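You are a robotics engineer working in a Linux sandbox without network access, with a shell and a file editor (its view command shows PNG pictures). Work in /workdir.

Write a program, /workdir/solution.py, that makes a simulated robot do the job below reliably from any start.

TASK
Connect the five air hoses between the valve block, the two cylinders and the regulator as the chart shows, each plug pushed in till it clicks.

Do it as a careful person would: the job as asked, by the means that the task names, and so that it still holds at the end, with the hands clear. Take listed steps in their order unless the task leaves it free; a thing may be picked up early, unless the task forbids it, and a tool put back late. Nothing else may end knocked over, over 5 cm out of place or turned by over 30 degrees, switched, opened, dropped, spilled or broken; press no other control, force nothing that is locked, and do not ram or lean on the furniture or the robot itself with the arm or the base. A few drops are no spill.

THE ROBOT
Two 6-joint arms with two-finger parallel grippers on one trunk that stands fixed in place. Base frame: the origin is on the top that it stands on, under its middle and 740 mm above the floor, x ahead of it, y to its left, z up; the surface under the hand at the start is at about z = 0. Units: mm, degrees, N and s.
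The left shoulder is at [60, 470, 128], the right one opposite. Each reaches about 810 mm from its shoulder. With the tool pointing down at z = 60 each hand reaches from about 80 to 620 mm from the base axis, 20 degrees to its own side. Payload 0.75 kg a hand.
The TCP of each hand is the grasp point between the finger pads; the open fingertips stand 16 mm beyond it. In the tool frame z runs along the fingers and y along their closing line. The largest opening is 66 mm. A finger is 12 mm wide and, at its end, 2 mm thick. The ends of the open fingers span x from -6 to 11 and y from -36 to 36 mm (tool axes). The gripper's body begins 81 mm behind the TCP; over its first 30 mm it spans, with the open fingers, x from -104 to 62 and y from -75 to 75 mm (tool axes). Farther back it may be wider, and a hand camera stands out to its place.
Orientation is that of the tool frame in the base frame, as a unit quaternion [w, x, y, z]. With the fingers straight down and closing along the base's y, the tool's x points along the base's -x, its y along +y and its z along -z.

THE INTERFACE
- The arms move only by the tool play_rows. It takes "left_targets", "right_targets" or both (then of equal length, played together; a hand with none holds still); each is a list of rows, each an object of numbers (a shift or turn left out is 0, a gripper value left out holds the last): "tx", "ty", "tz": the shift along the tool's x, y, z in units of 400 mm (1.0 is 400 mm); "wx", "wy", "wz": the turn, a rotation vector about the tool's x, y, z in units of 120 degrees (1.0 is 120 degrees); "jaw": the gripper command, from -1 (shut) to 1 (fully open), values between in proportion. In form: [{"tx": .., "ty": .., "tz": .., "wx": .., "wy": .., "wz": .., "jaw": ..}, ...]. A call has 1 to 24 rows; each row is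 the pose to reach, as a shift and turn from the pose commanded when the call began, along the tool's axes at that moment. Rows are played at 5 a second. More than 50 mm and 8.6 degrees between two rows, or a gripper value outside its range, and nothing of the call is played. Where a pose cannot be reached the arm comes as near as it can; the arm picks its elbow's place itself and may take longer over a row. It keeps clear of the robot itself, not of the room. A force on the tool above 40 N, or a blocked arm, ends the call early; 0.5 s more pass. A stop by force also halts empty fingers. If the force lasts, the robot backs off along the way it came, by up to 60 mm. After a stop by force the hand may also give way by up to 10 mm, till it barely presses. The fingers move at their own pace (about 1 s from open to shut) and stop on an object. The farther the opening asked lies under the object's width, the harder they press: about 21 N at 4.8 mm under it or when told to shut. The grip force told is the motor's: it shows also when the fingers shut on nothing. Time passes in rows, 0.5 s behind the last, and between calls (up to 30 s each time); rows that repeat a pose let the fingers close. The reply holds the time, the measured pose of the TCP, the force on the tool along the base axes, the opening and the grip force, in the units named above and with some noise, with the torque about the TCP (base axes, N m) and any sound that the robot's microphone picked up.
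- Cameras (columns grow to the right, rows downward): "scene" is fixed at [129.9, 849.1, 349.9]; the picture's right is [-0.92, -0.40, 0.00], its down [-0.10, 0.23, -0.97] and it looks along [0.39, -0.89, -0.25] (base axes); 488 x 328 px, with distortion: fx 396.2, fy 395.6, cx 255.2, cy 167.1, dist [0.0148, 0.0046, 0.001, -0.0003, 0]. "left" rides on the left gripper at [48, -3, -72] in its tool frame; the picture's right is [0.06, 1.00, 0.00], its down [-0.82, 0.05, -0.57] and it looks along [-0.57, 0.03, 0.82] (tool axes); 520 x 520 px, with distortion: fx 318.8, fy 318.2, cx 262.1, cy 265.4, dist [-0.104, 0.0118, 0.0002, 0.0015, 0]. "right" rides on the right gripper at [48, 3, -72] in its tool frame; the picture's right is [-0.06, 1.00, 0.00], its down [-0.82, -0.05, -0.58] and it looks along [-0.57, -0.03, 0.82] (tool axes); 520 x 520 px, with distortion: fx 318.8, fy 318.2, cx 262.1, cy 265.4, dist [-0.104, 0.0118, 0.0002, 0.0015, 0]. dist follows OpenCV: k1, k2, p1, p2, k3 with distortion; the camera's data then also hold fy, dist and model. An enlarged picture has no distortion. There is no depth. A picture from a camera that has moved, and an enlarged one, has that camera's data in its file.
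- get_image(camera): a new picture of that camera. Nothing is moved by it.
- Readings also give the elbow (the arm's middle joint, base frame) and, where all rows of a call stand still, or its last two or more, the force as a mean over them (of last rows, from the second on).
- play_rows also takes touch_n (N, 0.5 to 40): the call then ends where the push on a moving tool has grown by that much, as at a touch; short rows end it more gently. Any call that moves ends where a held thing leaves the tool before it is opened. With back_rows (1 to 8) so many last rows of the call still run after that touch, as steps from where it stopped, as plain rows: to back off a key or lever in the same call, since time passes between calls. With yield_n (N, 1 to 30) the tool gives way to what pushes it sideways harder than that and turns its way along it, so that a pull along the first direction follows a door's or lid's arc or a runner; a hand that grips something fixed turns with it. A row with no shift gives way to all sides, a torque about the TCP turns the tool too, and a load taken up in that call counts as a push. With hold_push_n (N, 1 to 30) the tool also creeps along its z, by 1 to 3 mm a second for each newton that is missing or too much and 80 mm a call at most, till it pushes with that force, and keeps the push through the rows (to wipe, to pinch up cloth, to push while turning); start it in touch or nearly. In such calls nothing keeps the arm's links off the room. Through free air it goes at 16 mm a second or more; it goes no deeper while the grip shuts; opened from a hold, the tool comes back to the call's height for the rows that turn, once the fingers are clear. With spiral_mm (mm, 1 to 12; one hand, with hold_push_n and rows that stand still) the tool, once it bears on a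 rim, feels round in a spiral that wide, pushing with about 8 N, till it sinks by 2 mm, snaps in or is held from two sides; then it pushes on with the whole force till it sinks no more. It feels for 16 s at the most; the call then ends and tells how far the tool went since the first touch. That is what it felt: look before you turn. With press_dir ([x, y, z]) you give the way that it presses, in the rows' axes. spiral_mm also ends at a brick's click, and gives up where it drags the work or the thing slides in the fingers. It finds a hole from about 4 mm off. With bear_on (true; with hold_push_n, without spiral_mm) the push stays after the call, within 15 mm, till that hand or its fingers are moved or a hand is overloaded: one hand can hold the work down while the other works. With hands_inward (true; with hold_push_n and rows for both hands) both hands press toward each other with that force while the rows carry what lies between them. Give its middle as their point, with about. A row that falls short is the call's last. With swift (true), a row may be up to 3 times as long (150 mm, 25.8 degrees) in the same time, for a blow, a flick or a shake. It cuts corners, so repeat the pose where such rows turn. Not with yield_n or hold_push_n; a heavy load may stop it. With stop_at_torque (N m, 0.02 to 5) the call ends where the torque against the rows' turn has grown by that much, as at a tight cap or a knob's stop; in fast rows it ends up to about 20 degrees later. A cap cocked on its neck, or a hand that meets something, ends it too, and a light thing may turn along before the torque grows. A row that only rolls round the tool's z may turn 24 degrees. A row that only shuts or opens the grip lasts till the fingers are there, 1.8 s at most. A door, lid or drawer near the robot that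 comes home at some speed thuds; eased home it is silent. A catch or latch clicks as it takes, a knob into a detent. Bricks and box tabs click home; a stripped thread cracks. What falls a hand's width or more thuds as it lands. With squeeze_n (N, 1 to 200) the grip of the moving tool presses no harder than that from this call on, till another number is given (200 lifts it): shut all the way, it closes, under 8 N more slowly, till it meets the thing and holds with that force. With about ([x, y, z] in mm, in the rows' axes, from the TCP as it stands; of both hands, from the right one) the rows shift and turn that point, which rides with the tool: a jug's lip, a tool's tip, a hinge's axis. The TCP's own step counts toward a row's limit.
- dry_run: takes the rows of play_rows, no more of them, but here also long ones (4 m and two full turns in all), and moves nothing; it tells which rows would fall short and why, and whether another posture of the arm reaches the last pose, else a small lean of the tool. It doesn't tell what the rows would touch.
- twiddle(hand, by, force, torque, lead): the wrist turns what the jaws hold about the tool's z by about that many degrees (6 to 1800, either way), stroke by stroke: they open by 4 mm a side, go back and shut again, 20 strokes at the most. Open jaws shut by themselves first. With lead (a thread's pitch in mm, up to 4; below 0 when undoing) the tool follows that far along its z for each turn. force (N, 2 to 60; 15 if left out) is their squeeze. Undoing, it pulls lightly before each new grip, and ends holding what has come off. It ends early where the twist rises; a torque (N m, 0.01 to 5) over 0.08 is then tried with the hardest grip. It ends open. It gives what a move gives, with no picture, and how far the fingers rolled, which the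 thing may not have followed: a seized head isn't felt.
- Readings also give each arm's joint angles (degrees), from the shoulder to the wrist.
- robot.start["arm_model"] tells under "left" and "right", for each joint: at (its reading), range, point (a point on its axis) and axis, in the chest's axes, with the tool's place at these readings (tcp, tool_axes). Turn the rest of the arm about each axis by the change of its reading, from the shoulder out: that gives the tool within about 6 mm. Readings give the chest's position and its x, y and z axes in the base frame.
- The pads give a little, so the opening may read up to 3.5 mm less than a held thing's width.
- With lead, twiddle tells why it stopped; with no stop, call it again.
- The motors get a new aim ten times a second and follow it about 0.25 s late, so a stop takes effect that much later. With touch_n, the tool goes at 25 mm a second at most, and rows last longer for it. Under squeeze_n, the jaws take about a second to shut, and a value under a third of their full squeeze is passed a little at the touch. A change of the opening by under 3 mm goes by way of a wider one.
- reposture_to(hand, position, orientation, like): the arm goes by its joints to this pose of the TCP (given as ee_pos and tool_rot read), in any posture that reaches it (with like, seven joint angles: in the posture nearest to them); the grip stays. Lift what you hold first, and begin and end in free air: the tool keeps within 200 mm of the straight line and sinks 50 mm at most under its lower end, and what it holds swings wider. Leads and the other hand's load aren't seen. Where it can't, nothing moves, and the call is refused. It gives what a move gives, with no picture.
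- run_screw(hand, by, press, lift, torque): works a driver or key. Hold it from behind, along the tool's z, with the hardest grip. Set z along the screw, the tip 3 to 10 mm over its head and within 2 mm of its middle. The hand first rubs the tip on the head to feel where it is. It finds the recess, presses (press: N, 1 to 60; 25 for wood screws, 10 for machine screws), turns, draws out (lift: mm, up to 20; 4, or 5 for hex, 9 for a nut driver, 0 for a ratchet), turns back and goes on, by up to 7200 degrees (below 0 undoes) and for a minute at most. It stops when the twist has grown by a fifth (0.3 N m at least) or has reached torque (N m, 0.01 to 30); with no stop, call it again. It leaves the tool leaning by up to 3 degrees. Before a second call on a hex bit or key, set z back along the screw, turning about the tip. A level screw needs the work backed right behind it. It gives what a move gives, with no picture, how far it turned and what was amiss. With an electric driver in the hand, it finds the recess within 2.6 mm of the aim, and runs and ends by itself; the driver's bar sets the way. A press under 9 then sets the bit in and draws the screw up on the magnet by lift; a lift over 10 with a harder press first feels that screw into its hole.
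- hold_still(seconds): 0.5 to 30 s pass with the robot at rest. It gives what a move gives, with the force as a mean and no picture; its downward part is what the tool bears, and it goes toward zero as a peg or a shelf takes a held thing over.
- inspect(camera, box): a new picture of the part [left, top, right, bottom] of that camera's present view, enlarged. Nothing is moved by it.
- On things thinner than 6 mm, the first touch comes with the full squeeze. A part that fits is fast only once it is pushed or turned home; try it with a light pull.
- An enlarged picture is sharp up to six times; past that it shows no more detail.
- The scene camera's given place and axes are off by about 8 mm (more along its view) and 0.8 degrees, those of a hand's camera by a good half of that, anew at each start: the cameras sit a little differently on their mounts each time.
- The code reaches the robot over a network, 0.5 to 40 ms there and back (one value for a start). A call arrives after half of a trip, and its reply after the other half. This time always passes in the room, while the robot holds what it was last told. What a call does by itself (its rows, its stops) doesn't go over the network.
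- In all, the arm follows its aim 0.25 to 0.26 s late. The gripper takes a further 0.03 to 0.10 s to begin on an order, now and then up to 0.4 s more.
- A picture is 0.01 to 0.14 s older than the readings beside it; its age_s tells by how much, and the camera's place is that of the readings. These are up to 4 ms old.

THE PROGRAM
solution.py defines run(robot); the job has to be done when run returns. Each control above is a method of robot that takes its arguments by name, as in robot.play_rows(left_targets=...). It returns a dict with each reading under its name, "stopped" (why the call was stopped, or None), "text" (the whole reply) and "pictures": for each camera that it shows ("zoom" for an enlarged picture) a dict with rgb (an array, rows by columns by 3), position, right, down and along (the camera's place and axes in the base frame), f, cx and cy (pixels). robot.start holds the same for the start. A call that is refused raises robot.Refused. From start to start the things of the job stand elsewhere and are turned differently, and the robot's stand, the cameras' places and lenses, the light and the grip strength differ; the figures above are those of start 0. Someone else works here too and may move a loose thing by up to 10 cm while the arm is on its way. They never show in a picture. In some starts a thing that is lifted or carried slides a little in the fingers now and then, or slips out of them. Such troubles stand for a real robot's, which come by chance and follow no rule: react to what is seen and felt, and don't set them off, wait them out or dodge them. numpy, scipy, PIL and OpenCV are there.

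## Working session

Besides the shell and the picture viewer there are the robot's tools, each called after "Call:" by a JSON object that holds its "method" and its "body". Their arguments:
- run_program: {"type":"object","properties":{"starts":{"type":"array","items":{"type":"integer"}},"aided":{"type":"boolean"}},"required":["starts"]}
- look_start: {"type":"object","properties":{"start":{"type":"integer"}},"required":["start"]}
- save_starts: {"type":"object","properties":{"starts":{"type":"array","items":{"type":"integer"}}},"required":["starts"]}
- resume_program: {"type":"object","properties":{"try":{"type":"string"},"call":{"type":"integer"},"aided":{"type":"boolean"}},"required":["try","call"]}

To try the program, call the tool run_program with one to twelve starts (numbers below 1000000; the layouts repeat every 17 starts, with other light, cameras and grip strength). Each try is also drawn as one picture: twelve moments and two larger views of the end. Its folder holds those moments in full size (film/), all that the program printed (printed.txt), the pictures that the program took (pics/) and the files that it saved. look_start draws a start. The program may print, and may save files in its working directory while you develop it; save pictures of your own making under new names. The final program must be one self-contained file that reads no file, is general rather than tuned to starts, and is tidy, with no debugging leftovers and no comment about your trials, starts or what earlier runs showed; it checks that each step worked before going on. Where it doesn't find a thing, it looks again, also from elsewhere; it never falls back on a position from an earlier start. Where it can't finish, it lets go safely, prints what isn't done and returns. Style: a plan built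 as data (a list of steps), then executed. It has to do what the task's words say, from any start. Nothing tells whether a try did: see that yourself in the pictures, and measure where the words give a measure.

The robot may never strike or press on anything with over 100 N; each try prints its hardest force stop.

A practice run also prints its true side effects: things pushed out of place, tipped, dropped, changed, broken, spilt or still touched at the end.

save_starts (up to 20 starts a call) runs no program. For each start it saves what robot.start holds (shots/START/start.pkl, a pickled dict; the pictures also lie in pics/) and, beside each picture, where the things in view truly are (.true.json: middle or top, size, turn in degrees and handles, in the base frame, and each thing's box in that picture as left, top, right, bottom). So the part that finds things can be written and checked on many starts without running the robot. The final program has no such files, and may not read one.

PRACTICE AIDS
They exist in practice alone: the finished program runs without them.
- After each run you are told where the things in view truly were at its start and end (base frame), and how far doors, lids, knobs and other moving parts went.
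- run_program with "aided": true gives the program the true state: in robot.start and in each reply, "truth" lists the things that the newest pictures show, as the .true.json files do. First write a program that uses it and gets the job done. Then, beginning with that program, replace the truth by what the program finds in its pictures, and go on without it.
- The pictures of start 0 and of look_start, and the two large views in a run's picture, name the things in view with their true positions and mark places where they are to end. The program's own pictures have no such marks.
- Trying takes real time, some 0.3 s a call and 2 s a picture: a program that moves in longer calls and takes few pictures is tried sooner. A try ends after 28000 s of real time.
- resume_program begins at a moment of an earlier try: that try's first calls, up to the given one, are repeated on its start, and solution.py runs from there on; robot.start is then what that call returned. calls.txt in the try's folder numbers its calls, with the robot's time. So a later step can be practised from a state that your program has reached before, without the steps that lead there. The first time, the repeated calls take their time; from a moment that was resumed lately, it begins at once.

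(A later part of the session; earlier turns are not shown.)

View /workdir/v/sc.png

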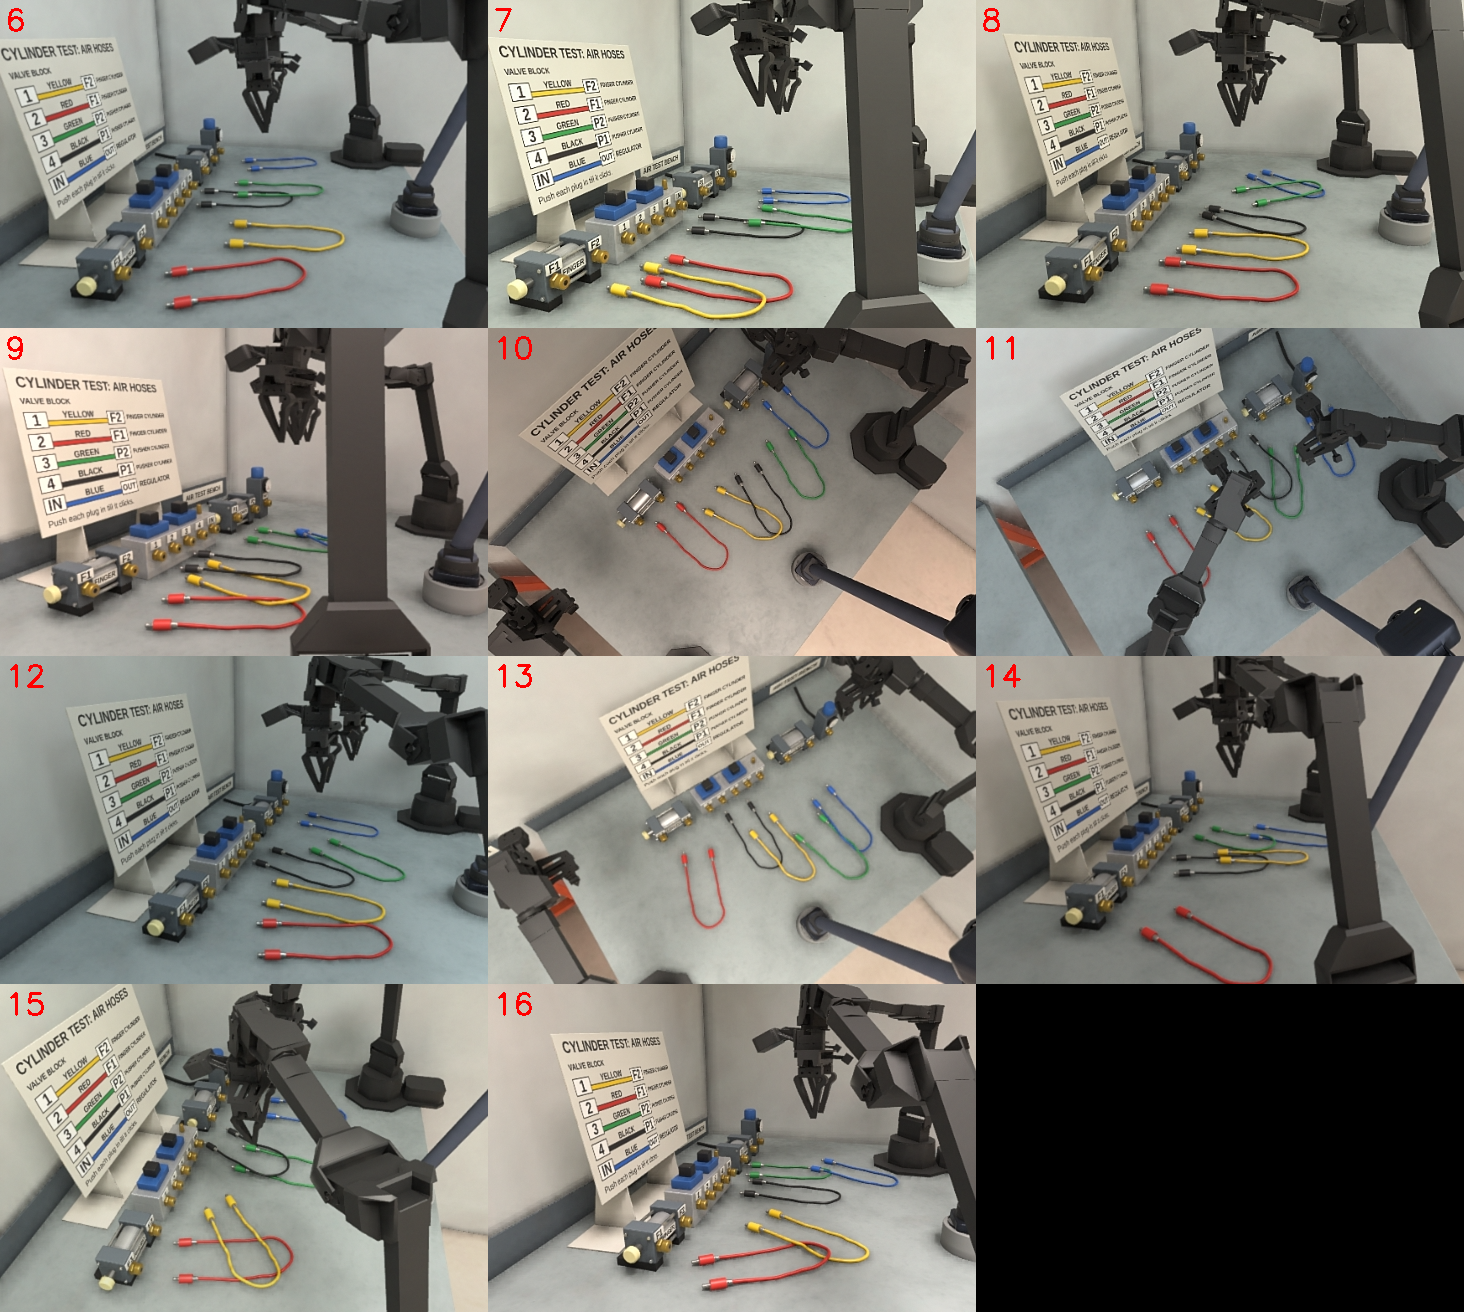

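```bash
mkdir -p /workdir/dev; cd /workdir; cat > dev/base0.py <<'EOF'
import numpy as np, cv2, pickle, os, time
from scipy.spatial.transform import Rotation as Rot

def quat_R(q):
    return Rot.from_quat([q[1], q[2], q[3], q[0]]).as_matrix()
DOWN = np.array([[-1., 0, 0], [0, 1, 0], [0, 0, -1]])
def Rz(d): return Rot.from_euler('z', d, degrees=True).as_matrix()
def Ry(d): return Rot.from_euler('y', d, degrees=True).as_matrix()
def Rx(d): return Rot.from_euler('x', d, degrees=True).as_matrix()
def tool_R(yaw=0, pitch=0):
    # pitch > 0: fingers lean so that they point forward
    return Rz(yaw) @ Ry(-pitch) @ DOWN
LOG = []
class Arm:
    def __init__(s, robot, side):
        s.robot, s.side = robot, side
        s.take(robot.start)
        s.cp, s.cR = s.p.copy(), s.R.copy()
        s.jaw = 1.0
    def take(s, r):
        s.r = r
        s.p = np.array(r[s.side + '_ee_pos'], float)
        s.R = quat_R(r[s.side + '_tool_rot'])
        s.f = np.array(r[s.side + '_force'], float)
        s.w = r[s.side + '_grip_width']
    def rows(s, poses):
        out = []
        for p, R, j in poses:
            t = s.cR.T @ (p - s.cp) / 400
            w = Rot.from_matrix(s.cR.T @ R).as_rotvec(degrees=True) / 120
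            out.append(dict(tx=t[0], ty=t[1], tz=t[2], wx=w[0], wy=w[1], wz=w[2], jaw=j))
        return [{k: float(v) for k, v in o.items()} for o in out]
    def play(s, poses, **kw):
        r = s.robot.play_rows(**{s.side + '_targets': s.rows(poses)}, **kw)
        s.cp, s.cR, s.jaw = poses[-1][0].copy(), poses[-1][1].copy(), poses[-1][2]
        s.take(r)
        LOG.append(dict(kind='play', side=s.side, cp=s.cp, cR=s.cR, r={k: v for k, v in r.items() if k != 'pictures'}))
        return r
    def go(s, p=None, R=None, jaw=None, step=30, rest=1, **kw):
        p = s.cp if p is None else np.array(p, float)
        R = s.cR if R is None else R
        jaw = s.jaw if jaw is None else jaw
        rv = Rot.from_matrix(s.cR.T @ R).as_rotvec()
        n = int(max(1, np.ceil(np.linalg.norm(p - s.cp) / step), np.ceil(np.degrees(np.linalg.norm(rv)) / 7)))
        poses = [(s.cp + (p - s.cp) * (i + 1) / n, s.cR @ Rot.from_rotvec(rv * (i + 1) / n).as_matrix(), jaw) for i in range(n)]
        poses += [poses[-1]] * rest
        while poses:
            r = s.play(poses[:24], **kw); poses = poses[24:]
            if r['stopped']: print('STOP', r['stopped']); break
        return r
    def show(s, tag=''):
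        e = Rot.from_matrix(s.R @ s.cR.T).as_rotvec(degrees=True)
        print(tag, s.side, 't', s.r['time_s'], 'cmd', s.cp.round(1), 'err', (s.p - s.cp).round(1), e.round(1), 'F', s.f, 'w', s.w, 'q', s.r[s.side + '_joint angles'])
def snap(robot, cam, box=None, tag=''):
    r = robot.get_image(camera=cam) if box is None else robot.inspect(camera=cam, box=box)
    LOG.append(dict(kind='pic', cam=cam, box=box, tag=tag, r=r))
    return r
def save():
    pickle.dump(LOG, open('log.pkl', 'wb'))
EOF
cat > dev/e1.py <<'EOF'

def run(robot):
    print(os.getcwd(), os.listdir('.'), os.path.exists('/workdir/dev'))
    t0 = time.time()
    L = Arm(robot, 'left'); Rr = Arm(robot, 'right')
    r = L.go(); print(r['text']); print(r.keys(), list(r.get('pictures', {}).keys()))
    L.show(); print('wall', time.time() - t0)
    r = robot.dry_run(left_targets=L.rows([(np.array([500., 100, 40]), tool_R(0, 0), 1), (np.array([500., -100, 40]), tool_R(0, 0), 1), (np.array([500., -250, 40]), tool_R(0, 20), 1)]))
    print(r['text'])
    Rr.go([300, -350, 250]); Rr.show()
    L.go([430, 80, 130], tool_R(0, 0)); L.show(); print('wall', time.time() - t0)
    r = snap(robot, 'left'); print(r['text']); print('wall', time.time() - t0)
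    r = snap(robot, 'left', [160, 160, 360, 360]); print(r['text']); print({k: (v.shape if k == 'rgb' else v) for k, v in r['pictures']['zoom'].items()}); print('wall', time.time() - t0)
    L.go([450, 80, 70], tool_R(0, 15)); L.show()
    snap(robot, 'left'); snap(robot, 'left', [160, 200, 360, 400])
    L.go(jaw=-1, rest=5); L.show()
    snap(robot, 'left')
    L.go(jaw=-0.5, rest=5); L.show()
    snap(robot, 'left')
    L.go(jaw=1, rest=5); L.show()
    L.go([420, 260, 100], tool_R(0, 0)); L.show()
    snap(robot, 'left'); snap(robot, 'left', [160, 160, 360, 360])
    L.go([300, 300, 200], tool_R(0, 0)); L.show()
    Rr.go([420, -320, 130], tool_R(0, 15)); Rr.show()
    snap(robot, 'right'); snap(robot, 'right', [160, 160, 360, 360])
    Rr.go([420, -170, 100], tool_R(0, 15)); Rr.show()
    snap(robot, 'right'); snap(robot, 'right', [160, 160, 360, 360])
    print('wall', time.time() - t0)
    save()
EOF
cat dev/base0.py dev/e1.py > solution.py
```

```text
(no output)
```

Call:
{"method": "run_program", "body": {"starts": [0], "aided": true}}

```text
start 0: the program ran to its end; ended at 23 s after 24 calls; force stops 0; side effects: none; picture: runs/003_start0/film.png
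truly, at the start (base frame, mm): red air hose middle [353.0, 368.0, 4.0]; red hose plug middle [485.0, 343.0, 9.0], turned -119.0 degrees; red hose plug middle [445.0, 270.0, 9.0], turned -119.0 degrees; yellow air hose middle [284.0, 37.0, 4.0]; yellow hose plug middle [373.0, 138.0, 9.0], turned -59.0 degrees; yellow hose plug middle [415.0, 66.0, 9.0], turned -59.0 degrees; green air hose middle [228.0, -108.0, 5.0]; green hose plug middle [355.0, -44.0, 8.0], turned -78.0 degrees; green hose plug middle [351.0, -122.0, 9.0], turned -74.0 degrees; black air hose middle [359.0, -4.0, 9.0]; black hose plug middle [484.0, 50.0, 8.0], turned -90.0 degrees; black hose plug middle [484.0, -34.0, 9.0], turned -89.0 degrees; blue air hose middle [247.0, -199.0, 6.0]; blue hose plug middle [373.0, -187.0, 9.0], turned -106.0 degrees; blue hose plug middle [369.0, -264.0, 9.0], turned -101.0 degrees; hose chart middle [676.0, 109.0, 197.0], turned -94.0 degrees
truly, at the end (base frame, mm): red air hose middle [353.0, 368.0, 4.0]; red hose plug middle [485.0, 343.0, 9.0], turned -119.0 degrees; red hose plug middle [445.0, 270.0, 9.0], turned -119.0 degrees; yellow air hose middle [284.0, 37.0, 4.0]; yellow hose plug middle [373.0, 138.0, 9.0], turned -59.0 degrees; yellow hose plug middle [415.0, 66.0, 9.0], turned -59.0 degrees; green air hose middle [228.0, -108.0, 5.0]; green hose plug middle [355.0, -44.0, 8.0], turned -78.0 degrees; green hose plug middle [351.0, -122.0, 9.0], turned -74.0 degrees; black air hose middle [359.0, -4.0, 9.0]; black hose plug middle [484.0, 50.0, 8.0], turned -90.0 degrees; black hose plug middle [484.0, -34.0, 9.0], turned -89.0 degrees; blue air hose middle [247.0, -199.0, 6.0]; blue hose plug middle [373.0, -187.0, 9.0], turned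 -106.0 degrees; blue hose plug middle [369.0, -264.0, 9.0], turned -101.0 degrees; hose chart middle [676.0, 109.0, 197.0], turned -94.0 degrees
ce', 'left_moment', 'left_grip_width', 'left_finger_force', 'left_joint angles', 'left_elbow', 'right_ee_pos', 'right_tool_rot', 'right_force', 'right_mean force', 'right_moment', 'right_grip_width', 'right_finger_force', 'right_joint angles', 'right_elbow', "left joints allow a turn about the tool's z of", 'chest position', 'chest axes', 'truth', 'pictures']) []
 left t 1.0 cmd [319.2 151.3 265. ] err [0.2 0.2 0. ] [0. 0. 0.] F [-1.4  1.6 -1.3] w 66.1 q [50.9, 11.7, 0.0, 67.8, -0.1, 101.5, 50.7]
wall 0.4748539924621582
left hand would fall short: row 2, 3 (row 2: the arm is stretched; short by 168.0 mm and 0.0 degrees; no clear posture reaches the last pose from here)
 right t 3.2 cmd [ 300. -350.  250.] err [ 2.8  1.3 -0.6] [ 0.2  0.3 -0. ] F [7.1 4.8 4. ] w 65.9 q [26.6, -15.8, 0.0, 102.8, 0.0, 94.1, 26.2]
 left t 5.3 cmd [430.  80. 130.] err [-0.3  0.3  0.3] [0.2 0.  0.1] F [-1.   0.7  0.6] w 66.1 q [46.5, 39.8, 0.0, 48.4, -0.1, 92.0, 46.6]
wall 2.487074613571167
taken
wall 3.515916347503662
2.54 times; it has an f, cx and cy of its own
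{'position': array([382.1,  76.4, 201.4]), 'right': array([-0.0607,  0.9981,  0.0028]), 'down': array([0.8164, 0.048 , 0.5754]), 'along': array([ 0.5742,  0.0372, -0.8179]), 'f': 808.6, 'cx': 266.1, 'cy': 274.2, 'age_s': 0.041, 'rgb': (520, 520, 3)}
wall 4.239259958267212
 left t 6.8 cmd [450.  80.  70.] err [ -0.7   0.2 -10.2] [ 0.8  1.3 -0.1] F [ 12.4 -13.3  -1.1] w 66.1 q [49.0, 37.6, 0.0, 66.9, -11.8, 67.4, 52.5]
 left t 9.5 cmd [450.  80.  70.] err [ -1.3   1.4 -10.7] [0.8 1.  0.1] F [ 8.4 -8.8 -1.2] w 0.3 q [49.0, 37.2, 0.0, 67.8, -12.0, 66.8, 52.8]
 left t 12.3 cmd [450.  80.  70.] err [ -1.2   1.2 -10.7] [0.7 0.9 0.1] F [ 5.  -5.1  1.1] w 15.8 q [49.0, 37.2, 0.0, 67.8, -12.0, 66.6, 52.8]
 left t 15.1 cmd [450.  80.  70.] err [ -1.1   1.1 -10.9] [0.6 0.9 0.1] F [ 3.7 -5.  -0.4] w 65.4 q [49.0, 37.2, 0.0, 67.9, -12.0, 66.5, 52.8]
 left t 17.3 cmd [420. 260. 100.] err [ 1.5 -1.6 -5.3] [0.  0.5 0.3] F [10.4 -5.8 -1.1] w 65.4 q [30.2, 16.0, 0.0, 94.7, 0.3, 69.9, 30.3]
 left t 19.3 cmd [300. 300. 200.] err [ 1.9 -0.2 -1.7] [-0.5  0.   0.2] F [ 7.9 -3.3  1.3] w 65.4 q [34.9, -11.7, 0.0, 108.5, 0.3, 83.0, 35.0]
 right t 21.3 cmd [ 420. -320.  130.] err [-1.3  3.1  2.6] [0.6 0.3 0.4] F [-1.9 -0.7  1.9] w 65.9 q [26.0, 0.2, 0.0, 109.6, -6.8, 56.8, 28.7]
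 right t 23.3 cmd [ 420. -170.  100.] err [-2.5 -1.3  0.5] [ 0.1  0.3 -0.2] F [-6.  -5.9  1. ] w 65.9 q [44.2, 17.4, 0.0, 92.7, -11.8, 59.8, 49.5]
wall 25.265764713287354
```

```bash
cd /workdir; ls runs/003_start0 runs/003_start0/pics; head -c 2500 runs/003_start0/printed.txt; cat runs/003_start0/calls.txt | head -8 | cut -c1-300
cat > dev/mont.py <<'EOF'
import sys, cv2, numpy as np
# usage: mont.py out cols scale rot files...
out, cols, sc, rot = sys.argv[1], int(sys.argv[2]), float(sys.argv[3]), int(sys.argv[4])
ims=[]
for f in sys.argv[5:]:
    im=cv2.imread(f)
    if rot and 'scene' not in f: im=np.rot90(im,2).copy()
    h,w=im.shape[:2]
    k=520*sc/max(h,w)
    im=cv2.resize(im,None,fx=k,fy=k,interpolation=cv2.INTER_AREA if k<1 else cv2.INTER_CUBIC)
    S=int(round(520*sc)); c=np.zeros((S,S,3),np.uint8); c[:im.shape[0],:im.shape[1]]=im[:S,:S]
    cv2.putText(c,f.split('/')[-1][:-4],(3,14),0,0.5,(255,0,255),1)
    ims.append(c)
while len(ims)%cols: ims.append(np.zeros_like(ims[0]))
cv2.imwrite(out,np.vstack([np.hstack(ims[i:i+cols]) for i in range(0,len(ims),cols)]))
EOF
python3 dev/mont.py v/m.png 4 0.9 1 $(ls runs/003_start0/pics/*.png | tail -12)
```

```text
runs/003_start0:
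calls.txt
film
film.png
log.pkl
pics
printed.txt
solution.py

runs/003_start0/pics:
000_left.json
000_left.png
000_right.json
000_right.png
000_scene.json
000_scene.png
006_left.json
006_left.png
007_zoom.json
007_zoom.png
009_left.json
009_left.png
010_zoom.json
010_zoom.png
012_left.json
012_left.png
015_left.json
015_left.png
018_left.json
018_left.png
019_zoom.json
019_zoom.png
023_right.json
023_right.png
024_zoom.json
024_zoom.png
027_right.json
027_right.png
028_zoom.json
028_zoom.png
/workdir/runs/003_start0 ['.link', 'solution.py', 'printed.txt', 'pics'] True
time_s: 1.0
left_ee_pos: [319.4, 151.5, 265.0]
left_tool_rot: [-0.004, 0.002, 1.0, 0.007]
left_force: [-1.4, 1.6, -1.3]
left_mean force: [-0.93, 1.49, -0.89]
left_moment: [-0.04, 0.04, -0.03]
left_grip_width: 66.1
left_finger_force: 0.0
left_joint angles: [50.9, 11.7, 0.0, 67.8, -0.1, 101.5, 50.7]
left_elbow: [137.0, 378.8, 412.0]
right_ee_pos: [313.6, -161.3, 265.3]
right_tool_rot: [-0.005, -0.003, 1.0, -0.006]
right_force: [-1.4, -1.5, -0.9]
right_mean force: [-0.83, -1.3, -1.02]
right_moment: [0.05, -0.01, -0.02]
right_grip_width: 65.9
right_finger_force: 0.1
right_joint angles: [50.6, 9.2, 0.0, 71.1, 0.0, 100.6, 50.2]
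right_elbow: [127.3, -386.1, 413.5]
left joints allow a turn about the tool's z of: [220.0, -120.0]
chest position: [-0.1, 0.1, 128.0]
chest axes: [[1.0, 0.0, 0.0], [0.0, 1.0, 0.0], [0.0, 0.0, 1.0]]
dict_keys(['stopped', 'text', 'time_s', 'left_ee_pos', 'left_tool_rot', 'left_force', 'left_mean force', 'left_moment', 'left_grip_width', 'left_finger_force', 'left_joint angles', 'left_elbow', 'right_ee_pos', 'right_tool_rot', 'right_force', 'right_mean force', 'right_moment', 'right_grip_width', 'right_finger_force', 'right_joint angles', 'right_elbow', "left joints allow a turn about the tool's z of", 'chest position', 'chest axes', 'truth', 'pictures']) []
 left t 1.0 cmd [319.2 151.3 265. ] err [0.2 0.2 0. ] [0. 0. 0.] F [-1.4  1.6 -1.3] w 66.1 q [50.9, 11.7, 0.0, 67.8, -0.1, 101.5, 50.7]
wall 0.4748539924621582
left hand would fall short: row 2, 3 (row 2: the arm is stretched; short by 168.0 mm and 0.0 degrees; no clear posture reaches the last pose from here)
 right t 3.2 cmd [ 300. -350.  250.] err [ 2.8  1.3 -0.6] [ 0.2  0.3 -0. ] F [7.1 4.8 4. ] w 65.9 q [26.6, -15.8, 0.0, 102.8, 0.0, 94.1, 26.2]
 left t 5.3 cmd [430.  80. 130.] err [-0.3  0.3  0.3] [0.2 0.  0.1] F [-1.   0.7  0.6] w 66.1 q [46.5, 39.8, 0.0, 48.4, -0.1, 92.0, 46.6]
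wall 2.487074613571167
taken
wall 3.515916347503662
2.54 times; it has an f, cx and cy of its own
{'position': array([382.1,  76.4, 201.4]), 'right': array([-0.0607,  0.9981,  0.0028]), 'down': array([0.8164, 0.048 , 0.5754]), 'along': array([ 0.5742,  0.0372, -0.8179]), 'f': 808.6, 'cx': 266.1, 'cy': 274.2, 'age_s': 0.041, 'rgb': (520, 520, 3)}
wall 4.239259958267212
 left t 6.8 cmd [450.  80.  70.] err [ -0.7   0.2 -10.2] [ 0.8  1.3 -0.1] F [ 12.4 -13.3  -1.1] w 66.1 q [49.0, 37.6, 0.0, 66.9, -11.8, 67.4, 52.5]
 left t 9.5 cmd1 1.0 s play_rows
2 1.1 s dry_run
3 3.2 s play_rows
4 5.3 s play_rows
5 5.4 s get_image
6 5.5 s inspect
7 6.8 s play_rows
8 6.8 s get_image
```

View /workdir/v/m.png

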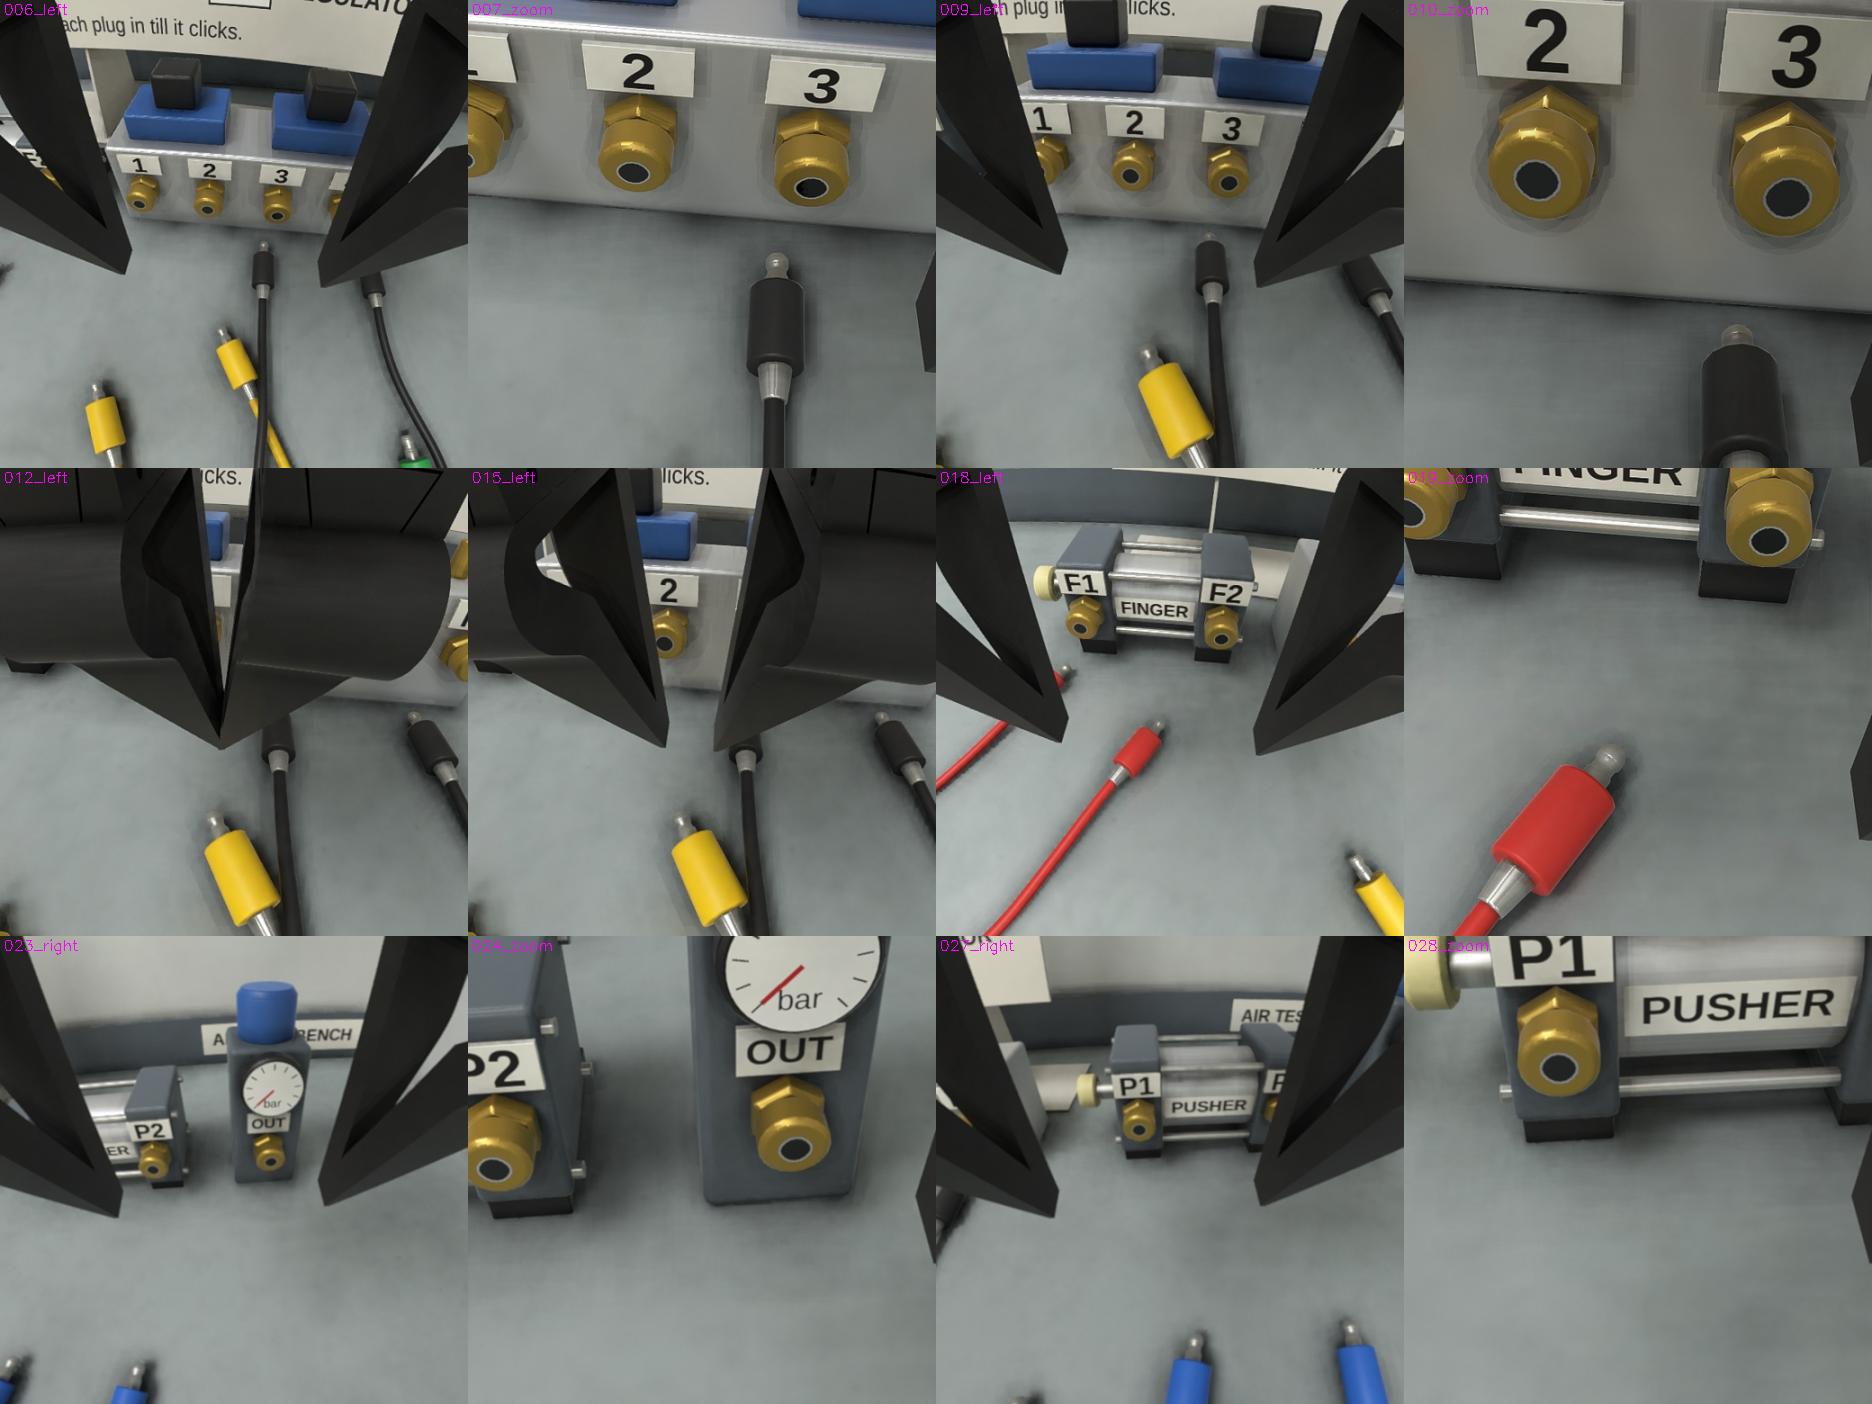

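```bash
cd /workdir; cat > dev/kin.py <<'EOF'
import numpy as np
from scipy.spatial.transform import Rotation as Rot
def rv(v):
    import cv2
    return cv2.Rodrigues(np.asarray(v,float))[0]
class Chain:
    J=[0,1,3,4,5,6]
    def __init__(s, start, side):
        m=start['arm_model'][side]; c=np.array(start['chest position'])
        s.at=np.radians(np.array(m['at']))[s.J]; s.rng=np.radians(np.array(m['range']))[s.J]
        s.pt=np.array(m['point'])[s.J]+c; s.ax=np.array(m['axis'])[s.J]; s.ax/=np.linalg.norm(s.ax,axis=1)[:,None]
        s.p0=np.array(m['tcp'])+c
        u,_,vt=np.linalg.svd(np.array(m['tool_axes']).T); s.R0=u@vt
    def fk(s,q,jac=False):
        R=np.eye(3); t=np.zeros(3); A=[];P=[]
        for i in range(6):
            A.append(R@s.ax[i]); P.append(R@s.pt[i]+t)
            Q=rv(s.ax[i]*(q[i]-s.at[i]))
            t=R@(s.pt[i]-Q@s.pt[i])+t; R=R@Q
        p=R@s.p0+t; Rt=R@s.R0
        if not jac: return p,Rt
        A=np.array(A);P=np.array(P)
        return p,Rt,np.vstack([np.cross(A,p-P).T,A.T]),P,A
    def ik(s,p,R,q=None):
        q=s.at.copy() if q is None else q.copy()
        W=np.array([1,1,1,200,200,200.])
        for i in range(60):
            pp,RR,J,_,_=s.fk(q,True)
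            e=np.r_[p-pp,Rot.from_matrix(R@RR.T).as_rotvec()]*W
            if np.linalg.norm(e)<0.02: return q
            Jw=J*W[:,None]
            d=np.linalg.solve(Jw.T@Jw+25*np.eye(6),Jw.T@e)
            q=np.clip(q+d*min(1,0.3/np.abs(d).max()),s.rng[:,0],s.rng[:,1])
        return None
EOF
cat > /tmp/t.py <<'EOF'
import sys; sys.path.insert(0,'/workdir/dev')
from base0 import *; from kin import *
st=pickle.load(open('/workdir/shots/0/start.pkl','rb'))
L=pickle.load(open('/workdir/runs/003_start0/log.pkl','rb'))
C={s:Chain(st,s) for s in ['left','right']}
for e in L:
    if e['kind']=='play':
        s=e['side']; q=np.radians(np.array(e['r'][s+'_joint angles']))[Chain.J]
        p,R=C[s].fk(q); qc=C[s].ik(e['cp'],e['cR'],q)
        print(s,(p-e['r'][s+'_ee_pos']).round(1),Rot.from_matrix(R@quat_R(e['r'][s+'_tool_rot']).T).as_rotvec(degrees=True).round(2),'q-qc',np.degrees(q-qc).round(2))
for y in [300,200,100,50,0,-50,-100]:
    for pitch,roll in [(20,0),(30,0),(30,10),(30,20),(30,30),(35,25)]:
        q=C['left'].ik(np.array([520,y,35.]),Rx(-roll)@tool_R(0,pitch))
        print(y,pitch,roll,None if q is None else np.degrees(q).round(0).astype(int),end=' | ')
    print()
EOF
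python3 /tmp/t.py
```

```text
left [-0.1  0.1 -0.3] [0.03 0.05 0.09] q-qc [-0.04 -0.02  0.08  0.02 -0.01  0.05]
right [-0.3  0.3 -0.5] [-0.03  0.03  0.01] q-qc [-0.2   0.7  -0.42  0.34 -0.04 -0.18]
left [ 0.2  0.5 -0.2] [-0.02  0.02  0.03] q-qc [-0.   -0.04  0.04 -0.13  0.16  0.14]
left [-0.1 -0.3  0.6] [ 0.02 -0.16  0.  ] q-qc [-0.05  1.41 -0.81  0.46  0.74 -0.45]
left [-0.3  0.   0.3] [ 0.01  0.   -0.1 ] q-qc [-0.05  1.01  0.09  0.26  0.14 -0.15]
left [ 0.  -0.3  0.4] [-0.03  0.01 -0.13] q-qc [-0.05  1.01  0.09  0.26 -0.06 -0.15]
left [-0.2 -0.2  0.1] [ 0.08  0.02 -0.14] q-qc [-0.05  1.01  0.19  0.26 -0.16 -0.15]
left [-0.3  0.3 -0.4] [ 0.05  0.15 -0.09] q-qc [-0.06  1.02 -0.35  0.28 -0.12  0.09]
left [0.4 0.  0.4] [ 0.09 -0.04 -0.05] q-qc [-0.41  0.24  0.03  0.28 -0.5  -0.26]
right [-0.  -0.1  0.4] [ 0.05 -0.02 -0.03] q-qc [ 0.08 -0.25 -0.35  0.99  0.47 -0.74]
right [ 0.1 -0.1 -0.3] [-0.07 -0.02 -0.08] q-qc [ 0.01 -0.39  0.5   0.23  0.08  0.22]
300 20 0 [ 23  23  99 -12  40  31] | 300 30 0 [ 25  20 107 -27  28  46] | 300 30 10 [ 21  19 110  -7  20  30] | 300 30 20 [ 17  18 113  29  16  -3] | 300 30 30 [ 13  19 115  66  20 -37] | 300 35 25 [ 16  18 117  69  11 -40] | 
200 20 0 [ 35  31  85 -15  48  43] | 200 30 0 [ 37  28  93 -29  38  57] | 200 30 10 [ 34  26  98 -19  27  51] | 200 30 20 [ 30  24 103   1  18  35] | 200 30 30 [ 27  24 106  45  13  -6] | 200 35 25 [ 30  23 108   5   7  33] | 
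100 20 0 [ 43  44  62 -16  60  49] | 100 30 0 [ 46  40  72 -28  50  61] | 100 30 10 [ 43  36  80 -22  38  61] | 100 30 20 [ 41  33  86 -13  26  56] | 100 30 30 [38 32 92  7 15 40] | 100 35 25 [ 41  32  92 -25  16  71] | 
50 20 0 [ 47  54  43 -15  70  51] | 50 30 0 [ 49  48  57 -27  58  60] | 50 30 10 [ 47  43  67 -22  45  62] | 50 30 20 [ 45  40  75 -16  32  61] | 50 30 30 [43 37 82 -4 20 54] | 50 35 25 [ 45  38  81 -26  22  75] | 
0 20 0 None | 0 30 0 [ 53  62  30 -25  71  57] | 0 30 10 [ 51  53  49 -21  54  62] | 0 30 20 [ 49  47  60 -16  39  64] | 0 30 30 [47 44 69 -9 26 62] | 0 35 25 [ 49  45  68 -25  29  75] | 
-50 20 0 None | -50 30 0 None | -50 30 10 None | -50 30 20 [ 52  59  38 -16  51  64] | -50 30 30 [ 50  52  53 -11  34  65] | -50 35 25 [ 53  54  50 -23  38  74] | 
-100 20 0 None | -100 30 0 None | -100 30 10 None | -100 30 20 None | -100 30 30 None | -100 35 25 None | 
```

```bash
cd /workdir; cat > dev/e2.py <<'EOF'
import sys; sys.path.insert(0,'/workdir/dev')
from base0 import *
from kin import Chain
def run(robot):
    rng=np.random.default_rng(1)
    A={s:Arm(robot,s) for s in ['left','right']}
    LOG.append(dict(kind='start',r=robot.start))
    for s,sg in [('left',1),('right',-1)]:
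        A[s].go([300,sg*380,220],tool_R(0,0))
    for s,sg in [('left',1),('right',-1)]:
        a=A[s]; C=Chain(robot.start,s)
        poses=[]
        while len(poses)<30:
            p=np.array([rng.uniform(330,450),sg*rng.uniform(-30,300 if sg>0 else 360),rng.uniform(50,170)])
            R=Rz(rng.uniform(-25,25))@Rx(-sg*rng.uniform(-5,25))@tool_R(0,rng.uniform(0,35))
            q=C.ik(p,R)
            if q is None or q[2]<np.radians(45) or q[4]<np.radians(18): continue
            poses.append((p,R))
        poses.sort(key=lambda x:-sg*x[0][1])
        for p,R in poses:
            a.go(p,R,rest=2); 
            snap(robot,s)
        a.go([330,sg*300,120],tool_R(0,0))
        for j in [1,0,-0.5,-1]:
            a.go(jaw=j,rest=4); snap(robot,s,tag='jaw')
        a.go([300,sg*380,220],tool_R(0,0),jaw=1)
    save()
EOF
cp dev/e2.py solution.py
```

```text
(no output)
```

Call:
{"method": "run_program", "body": {"starts": [0,1,2], "aided": true}}

```text
start 0: the program ran to its end; ended at 136 s after 142 calls; force stops 0; side effects: none; picture: runs/004_start0/film.png
truly, at the start (base frame, mm): red air hose middle [353.0, 368.0, 4.0]; red hose plug middle [485.0, 343.0, 9.0], turned -119.0 degrees; red hose plug middle [445.0, 270.0, 9.0], turned -119.0 degrees; yellow air hose middle [284.0, 37.0, 4.0]; yellow hose plug middle [373.0, 138.0, 9.0], turned -59.0 degrees; yellow hose plug middle [415.0, 66.0, 9.0], turned -59.0 degrees; green air hose middle [228.0, -108.0, 5.0]; green hose plug middle [355.0, -44.0, 8.0], turned -78.0 degrees; green hose plug middle [351.0, -122.0, 9.0], turned -74.0 degrees; black air hose middle [359.0, -4.0, 9.0]; black hose plug middle [484.0, 50.0, 8.0], turned -90.0 degrees; black hose plug middle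 [484.0, -34.0, 9.0], turned -89.0 degrees; blue air hose middle [247.0, -199.0, 6.0]; blue hose plug middle [373.0, -187.0, 9.0], turned -106.0 degrees; blue hose plug middle [369.0, -264.0, 9.0], turned -101.0 degrees; hose chart middle [676.0, 109.0, 197.0], turned -94.0 degrees
truly, at the end (base frame, mm): red air hose middle [353.0, 368.0, 4.0]; red hose plug middle [485.0, 343.0, 9.0], turned -119.0 degrees; red hose plug middle [445.0, 270.0, 9.0], turned -119.0 degrees; yellow air hose middle [284.0, 37.0, 4.0]; yellow hose plug middle [373.0, 138.0, 9.0], turned -59.0 degrees; yellow hose plug middle [415.0, 66.0, 9.0], turned -59.0 degrees; green air hose middle [228.0, -108.0, 5.0]; green hose plug middle [355.0, -44.0, 8.0], turned -78.0 degrees; green hose plug middle [351.0, -122.0, 9.0], turned -74.0 degrees; black air hose middle [359.0, -4.0, 9.0]; black hose plug middle [484.0, 50.0, 8.0], turned -90.0 degrees; black hose plug middle [484.0, -34.0, 9.0], turned -89.0 degrees; blue air hose middle [247.0, -199.0, 6.0]; blue hose plug middle [373.0, -187.0, 9.0], turned -106.0 degrees; blue hose plug middle [369.0, -264.0, 9.0], turned -101.0 degrees

start 1: the program ran to its end; ended at 132 s after 142 calls; force stops 0; side effects: none; picture: runs/004_start1/film.png
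truly, at the start (base frame, mm): red air hose middle [342.0, 340.0, 4.0]; red hose plug middle [477.0, 341.0, 9.0], turned -108.0 degrees; red hose plug middle [451.0, 261.0, 9.0], turned -108.0 degrees; yellow air hose middle [268.0, 95.0, 4.0]; yellow hose plug middle [391.0, 148.0, 9.0], turned -85.0 degrees; yellow hose plug middle [398.0, 64.0, 9.0], turned -85.0 degrees; green air hose middle [229.0, -208.0, 4.0]; green hose plug middle [311.0, -102.0, 9.0], turned -56.0 degrees; green hose plug middle [358.0, -171.0, 9.0], turned -56.0 degrees; black air hose middle [325.0, -43.0, 4.0]; black hose plug middle [451.0, -13.0, 9.0], turned -90.0 degrees; black hose plug middle [452.0, -97.0, 9.0], turned -90.0 degrees; blue air hose middle [314.0, -314.0, 4.0]; blue hose plug middle [446.0, -287.0, 9.0], turned -97.0 degrees; blue hose plug middle [436.0, -370.0, 9.0], turned -97.0 degrees; hose chart middle [710.0, 34.0, 197.0], turned -89.0 degrees
truly, at the end (base frame, mm): red air hose middle [342.0, 340.0, 4.0]; red hose plug middle [477.0, 341.0, 9.0], turned -108.0 degrees; red hose plug middle [451.0, 261.0, 9.0], turned -108.0 degrees; yellow air hose middle [268.0, 95.0, 4.0]; yellow hose plug middle [391.0, 148.0, 9.0], turned -85.0 degrees; yellow hose plug middle [398.0, 64.0, 9.0], turned -85.0 degrees; green air hose middle [229.0, -208.0, 4.0]; green hose plug middle [311.0, -102.0, 9.0], turned -56.0 degrees; green hose plug middle [358.0, -171.0, 9.0], turned -56.0 degrees; black air hose middle [325.0, -43.0, 4.0]; black hose plug middle [451.0, -13.0, 9.0], turned -90.0 degrees; black hose plug middle [452.0, -97.0, 9.0], turned -90.0 degrees; blue air hose middle [314.0, -314.0, 4.0]; blue hose plug middle [446.0, -287.0, 9.0], turned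 -97.0 degrees; blue hose plug middle [436.0, -370.0, 9.0], turned -97.0 degrees

start 2: the program ran to its end; ended at 133 s after 142 calls; force stops 0; side effects: none; picture: runs/004_start2/film.png
truly, at the start (base frame, mm): red air hose middle [332.0, 227.0, 4.0]; red hose plug middle [464.0, 250.0, 9.0], turned -98.0 degrees; red hose plug middle [452.0, 167.0, 9.0], turned -98.0 degrees; yellow air hose middle [253.0, -31.0, 4.0]; yellow hose plug middle [382.0, 8.0, 9.0], turned -91.0 degrees; yellow hose plug middle [380.0, -79.0, 9.0], turned -91.0 degrees; green air hose middle [316.0, -255.0, 4.0]; green hose plug middle [429.0, -182.0, 9.0], turned -76.0 degrees; green hose plug middle [450.0, -264.0, 9.0], turned -76.0 degrees; black air hose middle [342.0, -108.0, 5.0]; black hose plug middle [458.0, -48.0, 8.0], turned -81.0 degrees; black hose plug middle [478.0, -132.0, 8.0], turned -85.0 degrees; blue air hose middle [314.0, -429.0, 4.0]; blue hose plug middle [425.0, -353.0, 9.0], turned -74.0 degrees; blue hose plug middle [448.0, -434.0, 9.0], turned -74.0 degrees; hose chart middle [692.0, 43.0, 197.0], turned -97.0 degrees
truly, at the end (base frame, mm): red air hose middle [332.0, 227.0, 4.0]; red hose plug middle [464.0, 250.0, 9.0], turned -98.0 degrees; red hose plug middle [452.0, 167.0, 9.0], turned -98.0 degrees; yellow air hose middle [253.0, -31.0, 4.0]; yellow hose plug middle [382.0, 8.0, 9.0], turned -91.0 degrees; yellow hose plug middle [380.0, -79.0, 9.0], turned -91.0 degrees; green air hose middle [316.0, -255.0, 4.0]; green hose plug middle [450.0, -264.0, 9.0], turned -76.0 degrees; black air hose middle [342.0, -108.0, 5.0]; black hose plug middle [478.0, -132.0, 8.0], turned -85.0 degrees; blue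 air hose middle [314.0, -429.0, 4.0]; blue hose plug middle [425.0, -353.0, 9.0], turned -74.0 degrees; blue hose plug middle [448.0, -434.0, 9.0], turned -74.0 degrees
```

```bash
cd /workdir; cat > dev/cam.py <<'EOF'
import numpy as np, cv2
class Cam:
    def __init__(s, p):
        s.rgb=p['rgb']; s.p=np.array(p['position'],float)
        u,_,vt=np.linalg.svd(np.array([p['right'],p['down'],p['along']],float).T); s.R=u@vt
        s.K=np.array([[p['f'],0,p['cx']],[0,p.get('fy',p['f']),p['cy']],[0,0,1.]])
        s.dist=np.array(p.get('dist',np.zeros(5)),float)
    def norm(s,uv):
        uv=np.asarray(uv,float).reshape(-1,1,2)
        return cv2.undistortPointsIter(uv,s.K,s.dist,None,None,(3,30,1e-8)).reshape(-1,2)
    def pix_c(s,X):
        X=np.asarray(X,float).reshape(-1,3)
        return cv2.projectPoints(X,np.zeros(3),np.zeros(3),s.K,s.dist)[0].reshape(-1,2)
    def pix(s,X): return s.pix_c((np.asarray(X,float).reshape(-1,3)-s.p)@s.R)
    def rays(s,uv):
        n=s.norm(uv); d=np.c_[n,np.ones(len(n))]@s.R.T
        return d/np.linalg.norm(d,axis=1)[:,None]
    def on_z(s,uv,z):
        d=s.rays(uv); return s.p+d*((z-s.p[2])/d[:,2])[:,None]
def holes0(rgb):
    im=rgb.astype(np.float32); R,G,B=im[...,0],im[...,1],im[...,2]
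    y=((R+G)/2-B)/(im.sum(2)/3+15)
    br=((y>0.45)&(G>0.55*R)&(G<1.05*R)).astype(np.uint8)
    n,lab,st,cen=cv2.connectedComponentsWithStats(1-br,connectivity=4)
    out=[]
    for i in range(1,n):
        x,yy,w,h,a=st[i]
        if a<20 or a>6000 or a<0.6*w*h or x==0 or yy==0: continue
        m=lab==i
        if np.median(im[m].mean(1))>80: continue
        ring=cv2.dilate(m.astype(np.uint8),np.ones((3,3)),iterations=2)>0
        yb=np.median(y[ring&~m]); 
        wgt=np.clip((yb*0.8-y)/(yb*0.6),0,1)*ring
        vs,us=np.nonzero(wgt); ww=wgt[vs,us]
        c=np.array([us@ww,vs@ww])/ww.sum()
        cov=np.cov(np.c_[us,vs].T,aweights=ww)
        ev=np.sqrt(np.linalg.eigvalsh(cov))*4
        out.append((c,ev[::-1]))
    return out
EOF
cat > /tmp/t.py <<'EOF'
import sys; sys.path.insert(0,'/workdir/dev')
from base0 import *; from cam import *
L=pickle.load(open('/workdir/runs/004_start1/log.pkl','rb'))
ims=[]
for e in L:
    if e['kind']=='pic':
        c=Cam(e['r']['pictures'][e['cam']]); H=holes0(c.rgb)
        im=c.rgb.copy()
        for h,ev in H: cv2.circle(im,tuple(np.round(h).astype(int)),12,(255,0,255),2)
        ims.append(cv2.resize(np.rot90(im,2),(260,260),interpolation=cv2.INTER_AREA))
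        if len(H) and len(ims)%4==0: print(e['cam'],[c.on_z(h,35)[0][:2].round().tolist() for h,ev in H])
print(e['r'].keys())
print([t for t in e['r']['truth']][:2] if isinstance(e['r']['truth'],list) else e['r']['truth'].keys())
ims=ims[0:60:3]
cv2.imwrite('/workdir/v/m.png',np.vstack([np.hstack(ims[i:i+5]) for i in range(0,20,5)])[:,:,::-1])
EOF
python3 /tmp/t.py
```

```text
left [[519.0, 85.0], [519.0, 139.0], [519.0, 225.0]]
left [[528.0, 142.0], [529.0, 329.0]]
left [[524.0, 91.0], [524.0, 147.0]]
left [[522.0, 97.0], [522.0, 152.0]]
left [[521.0, 41.0], [521.0, -14.0]]
left [[526.0, -5.0], [526.0, 49.0], [525.0, 104.0]]
right [[526.0, -355.0]]
right [[542.0, -45.0], [535.0, -177.0]]
dict_keys(['stopped', 'text', 'time_s', 'left_ee_pos', 'left_tool_rot', 'left_force', 'left_moment', 'left_grip_width', 'left_finger_force', 'left_joint angles', 'left_elbow', 'right_ee_pos', 'right_tool_rot', 'right_force', 'right_moment', 'right_grip_width', 'right_finger_force', 'right_joint angles', 'right_elbow', "right joints allow a turn about the tool's z of", 'chest position', 'chest axes', 'truth'])
[{'name': 'red air hose', 'centre': [342.0, 340.0, 4.0], 'corners': [[271.0, 385.0, 3.0], [260.0, 331.0, 3.0], [429.0, 268.0, 8.0], [455.0, 348.0, 8.0]], 'top_z': 8.0}, {'name': 'red hose plug', 'centre': [477.0, 341.0, 9.0], 'size': [17.0, 17.0, 49.0], 'yaw': -108.0, 'tilt': 90, 'foot_top_z': [0.0, 17.0]}]
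```

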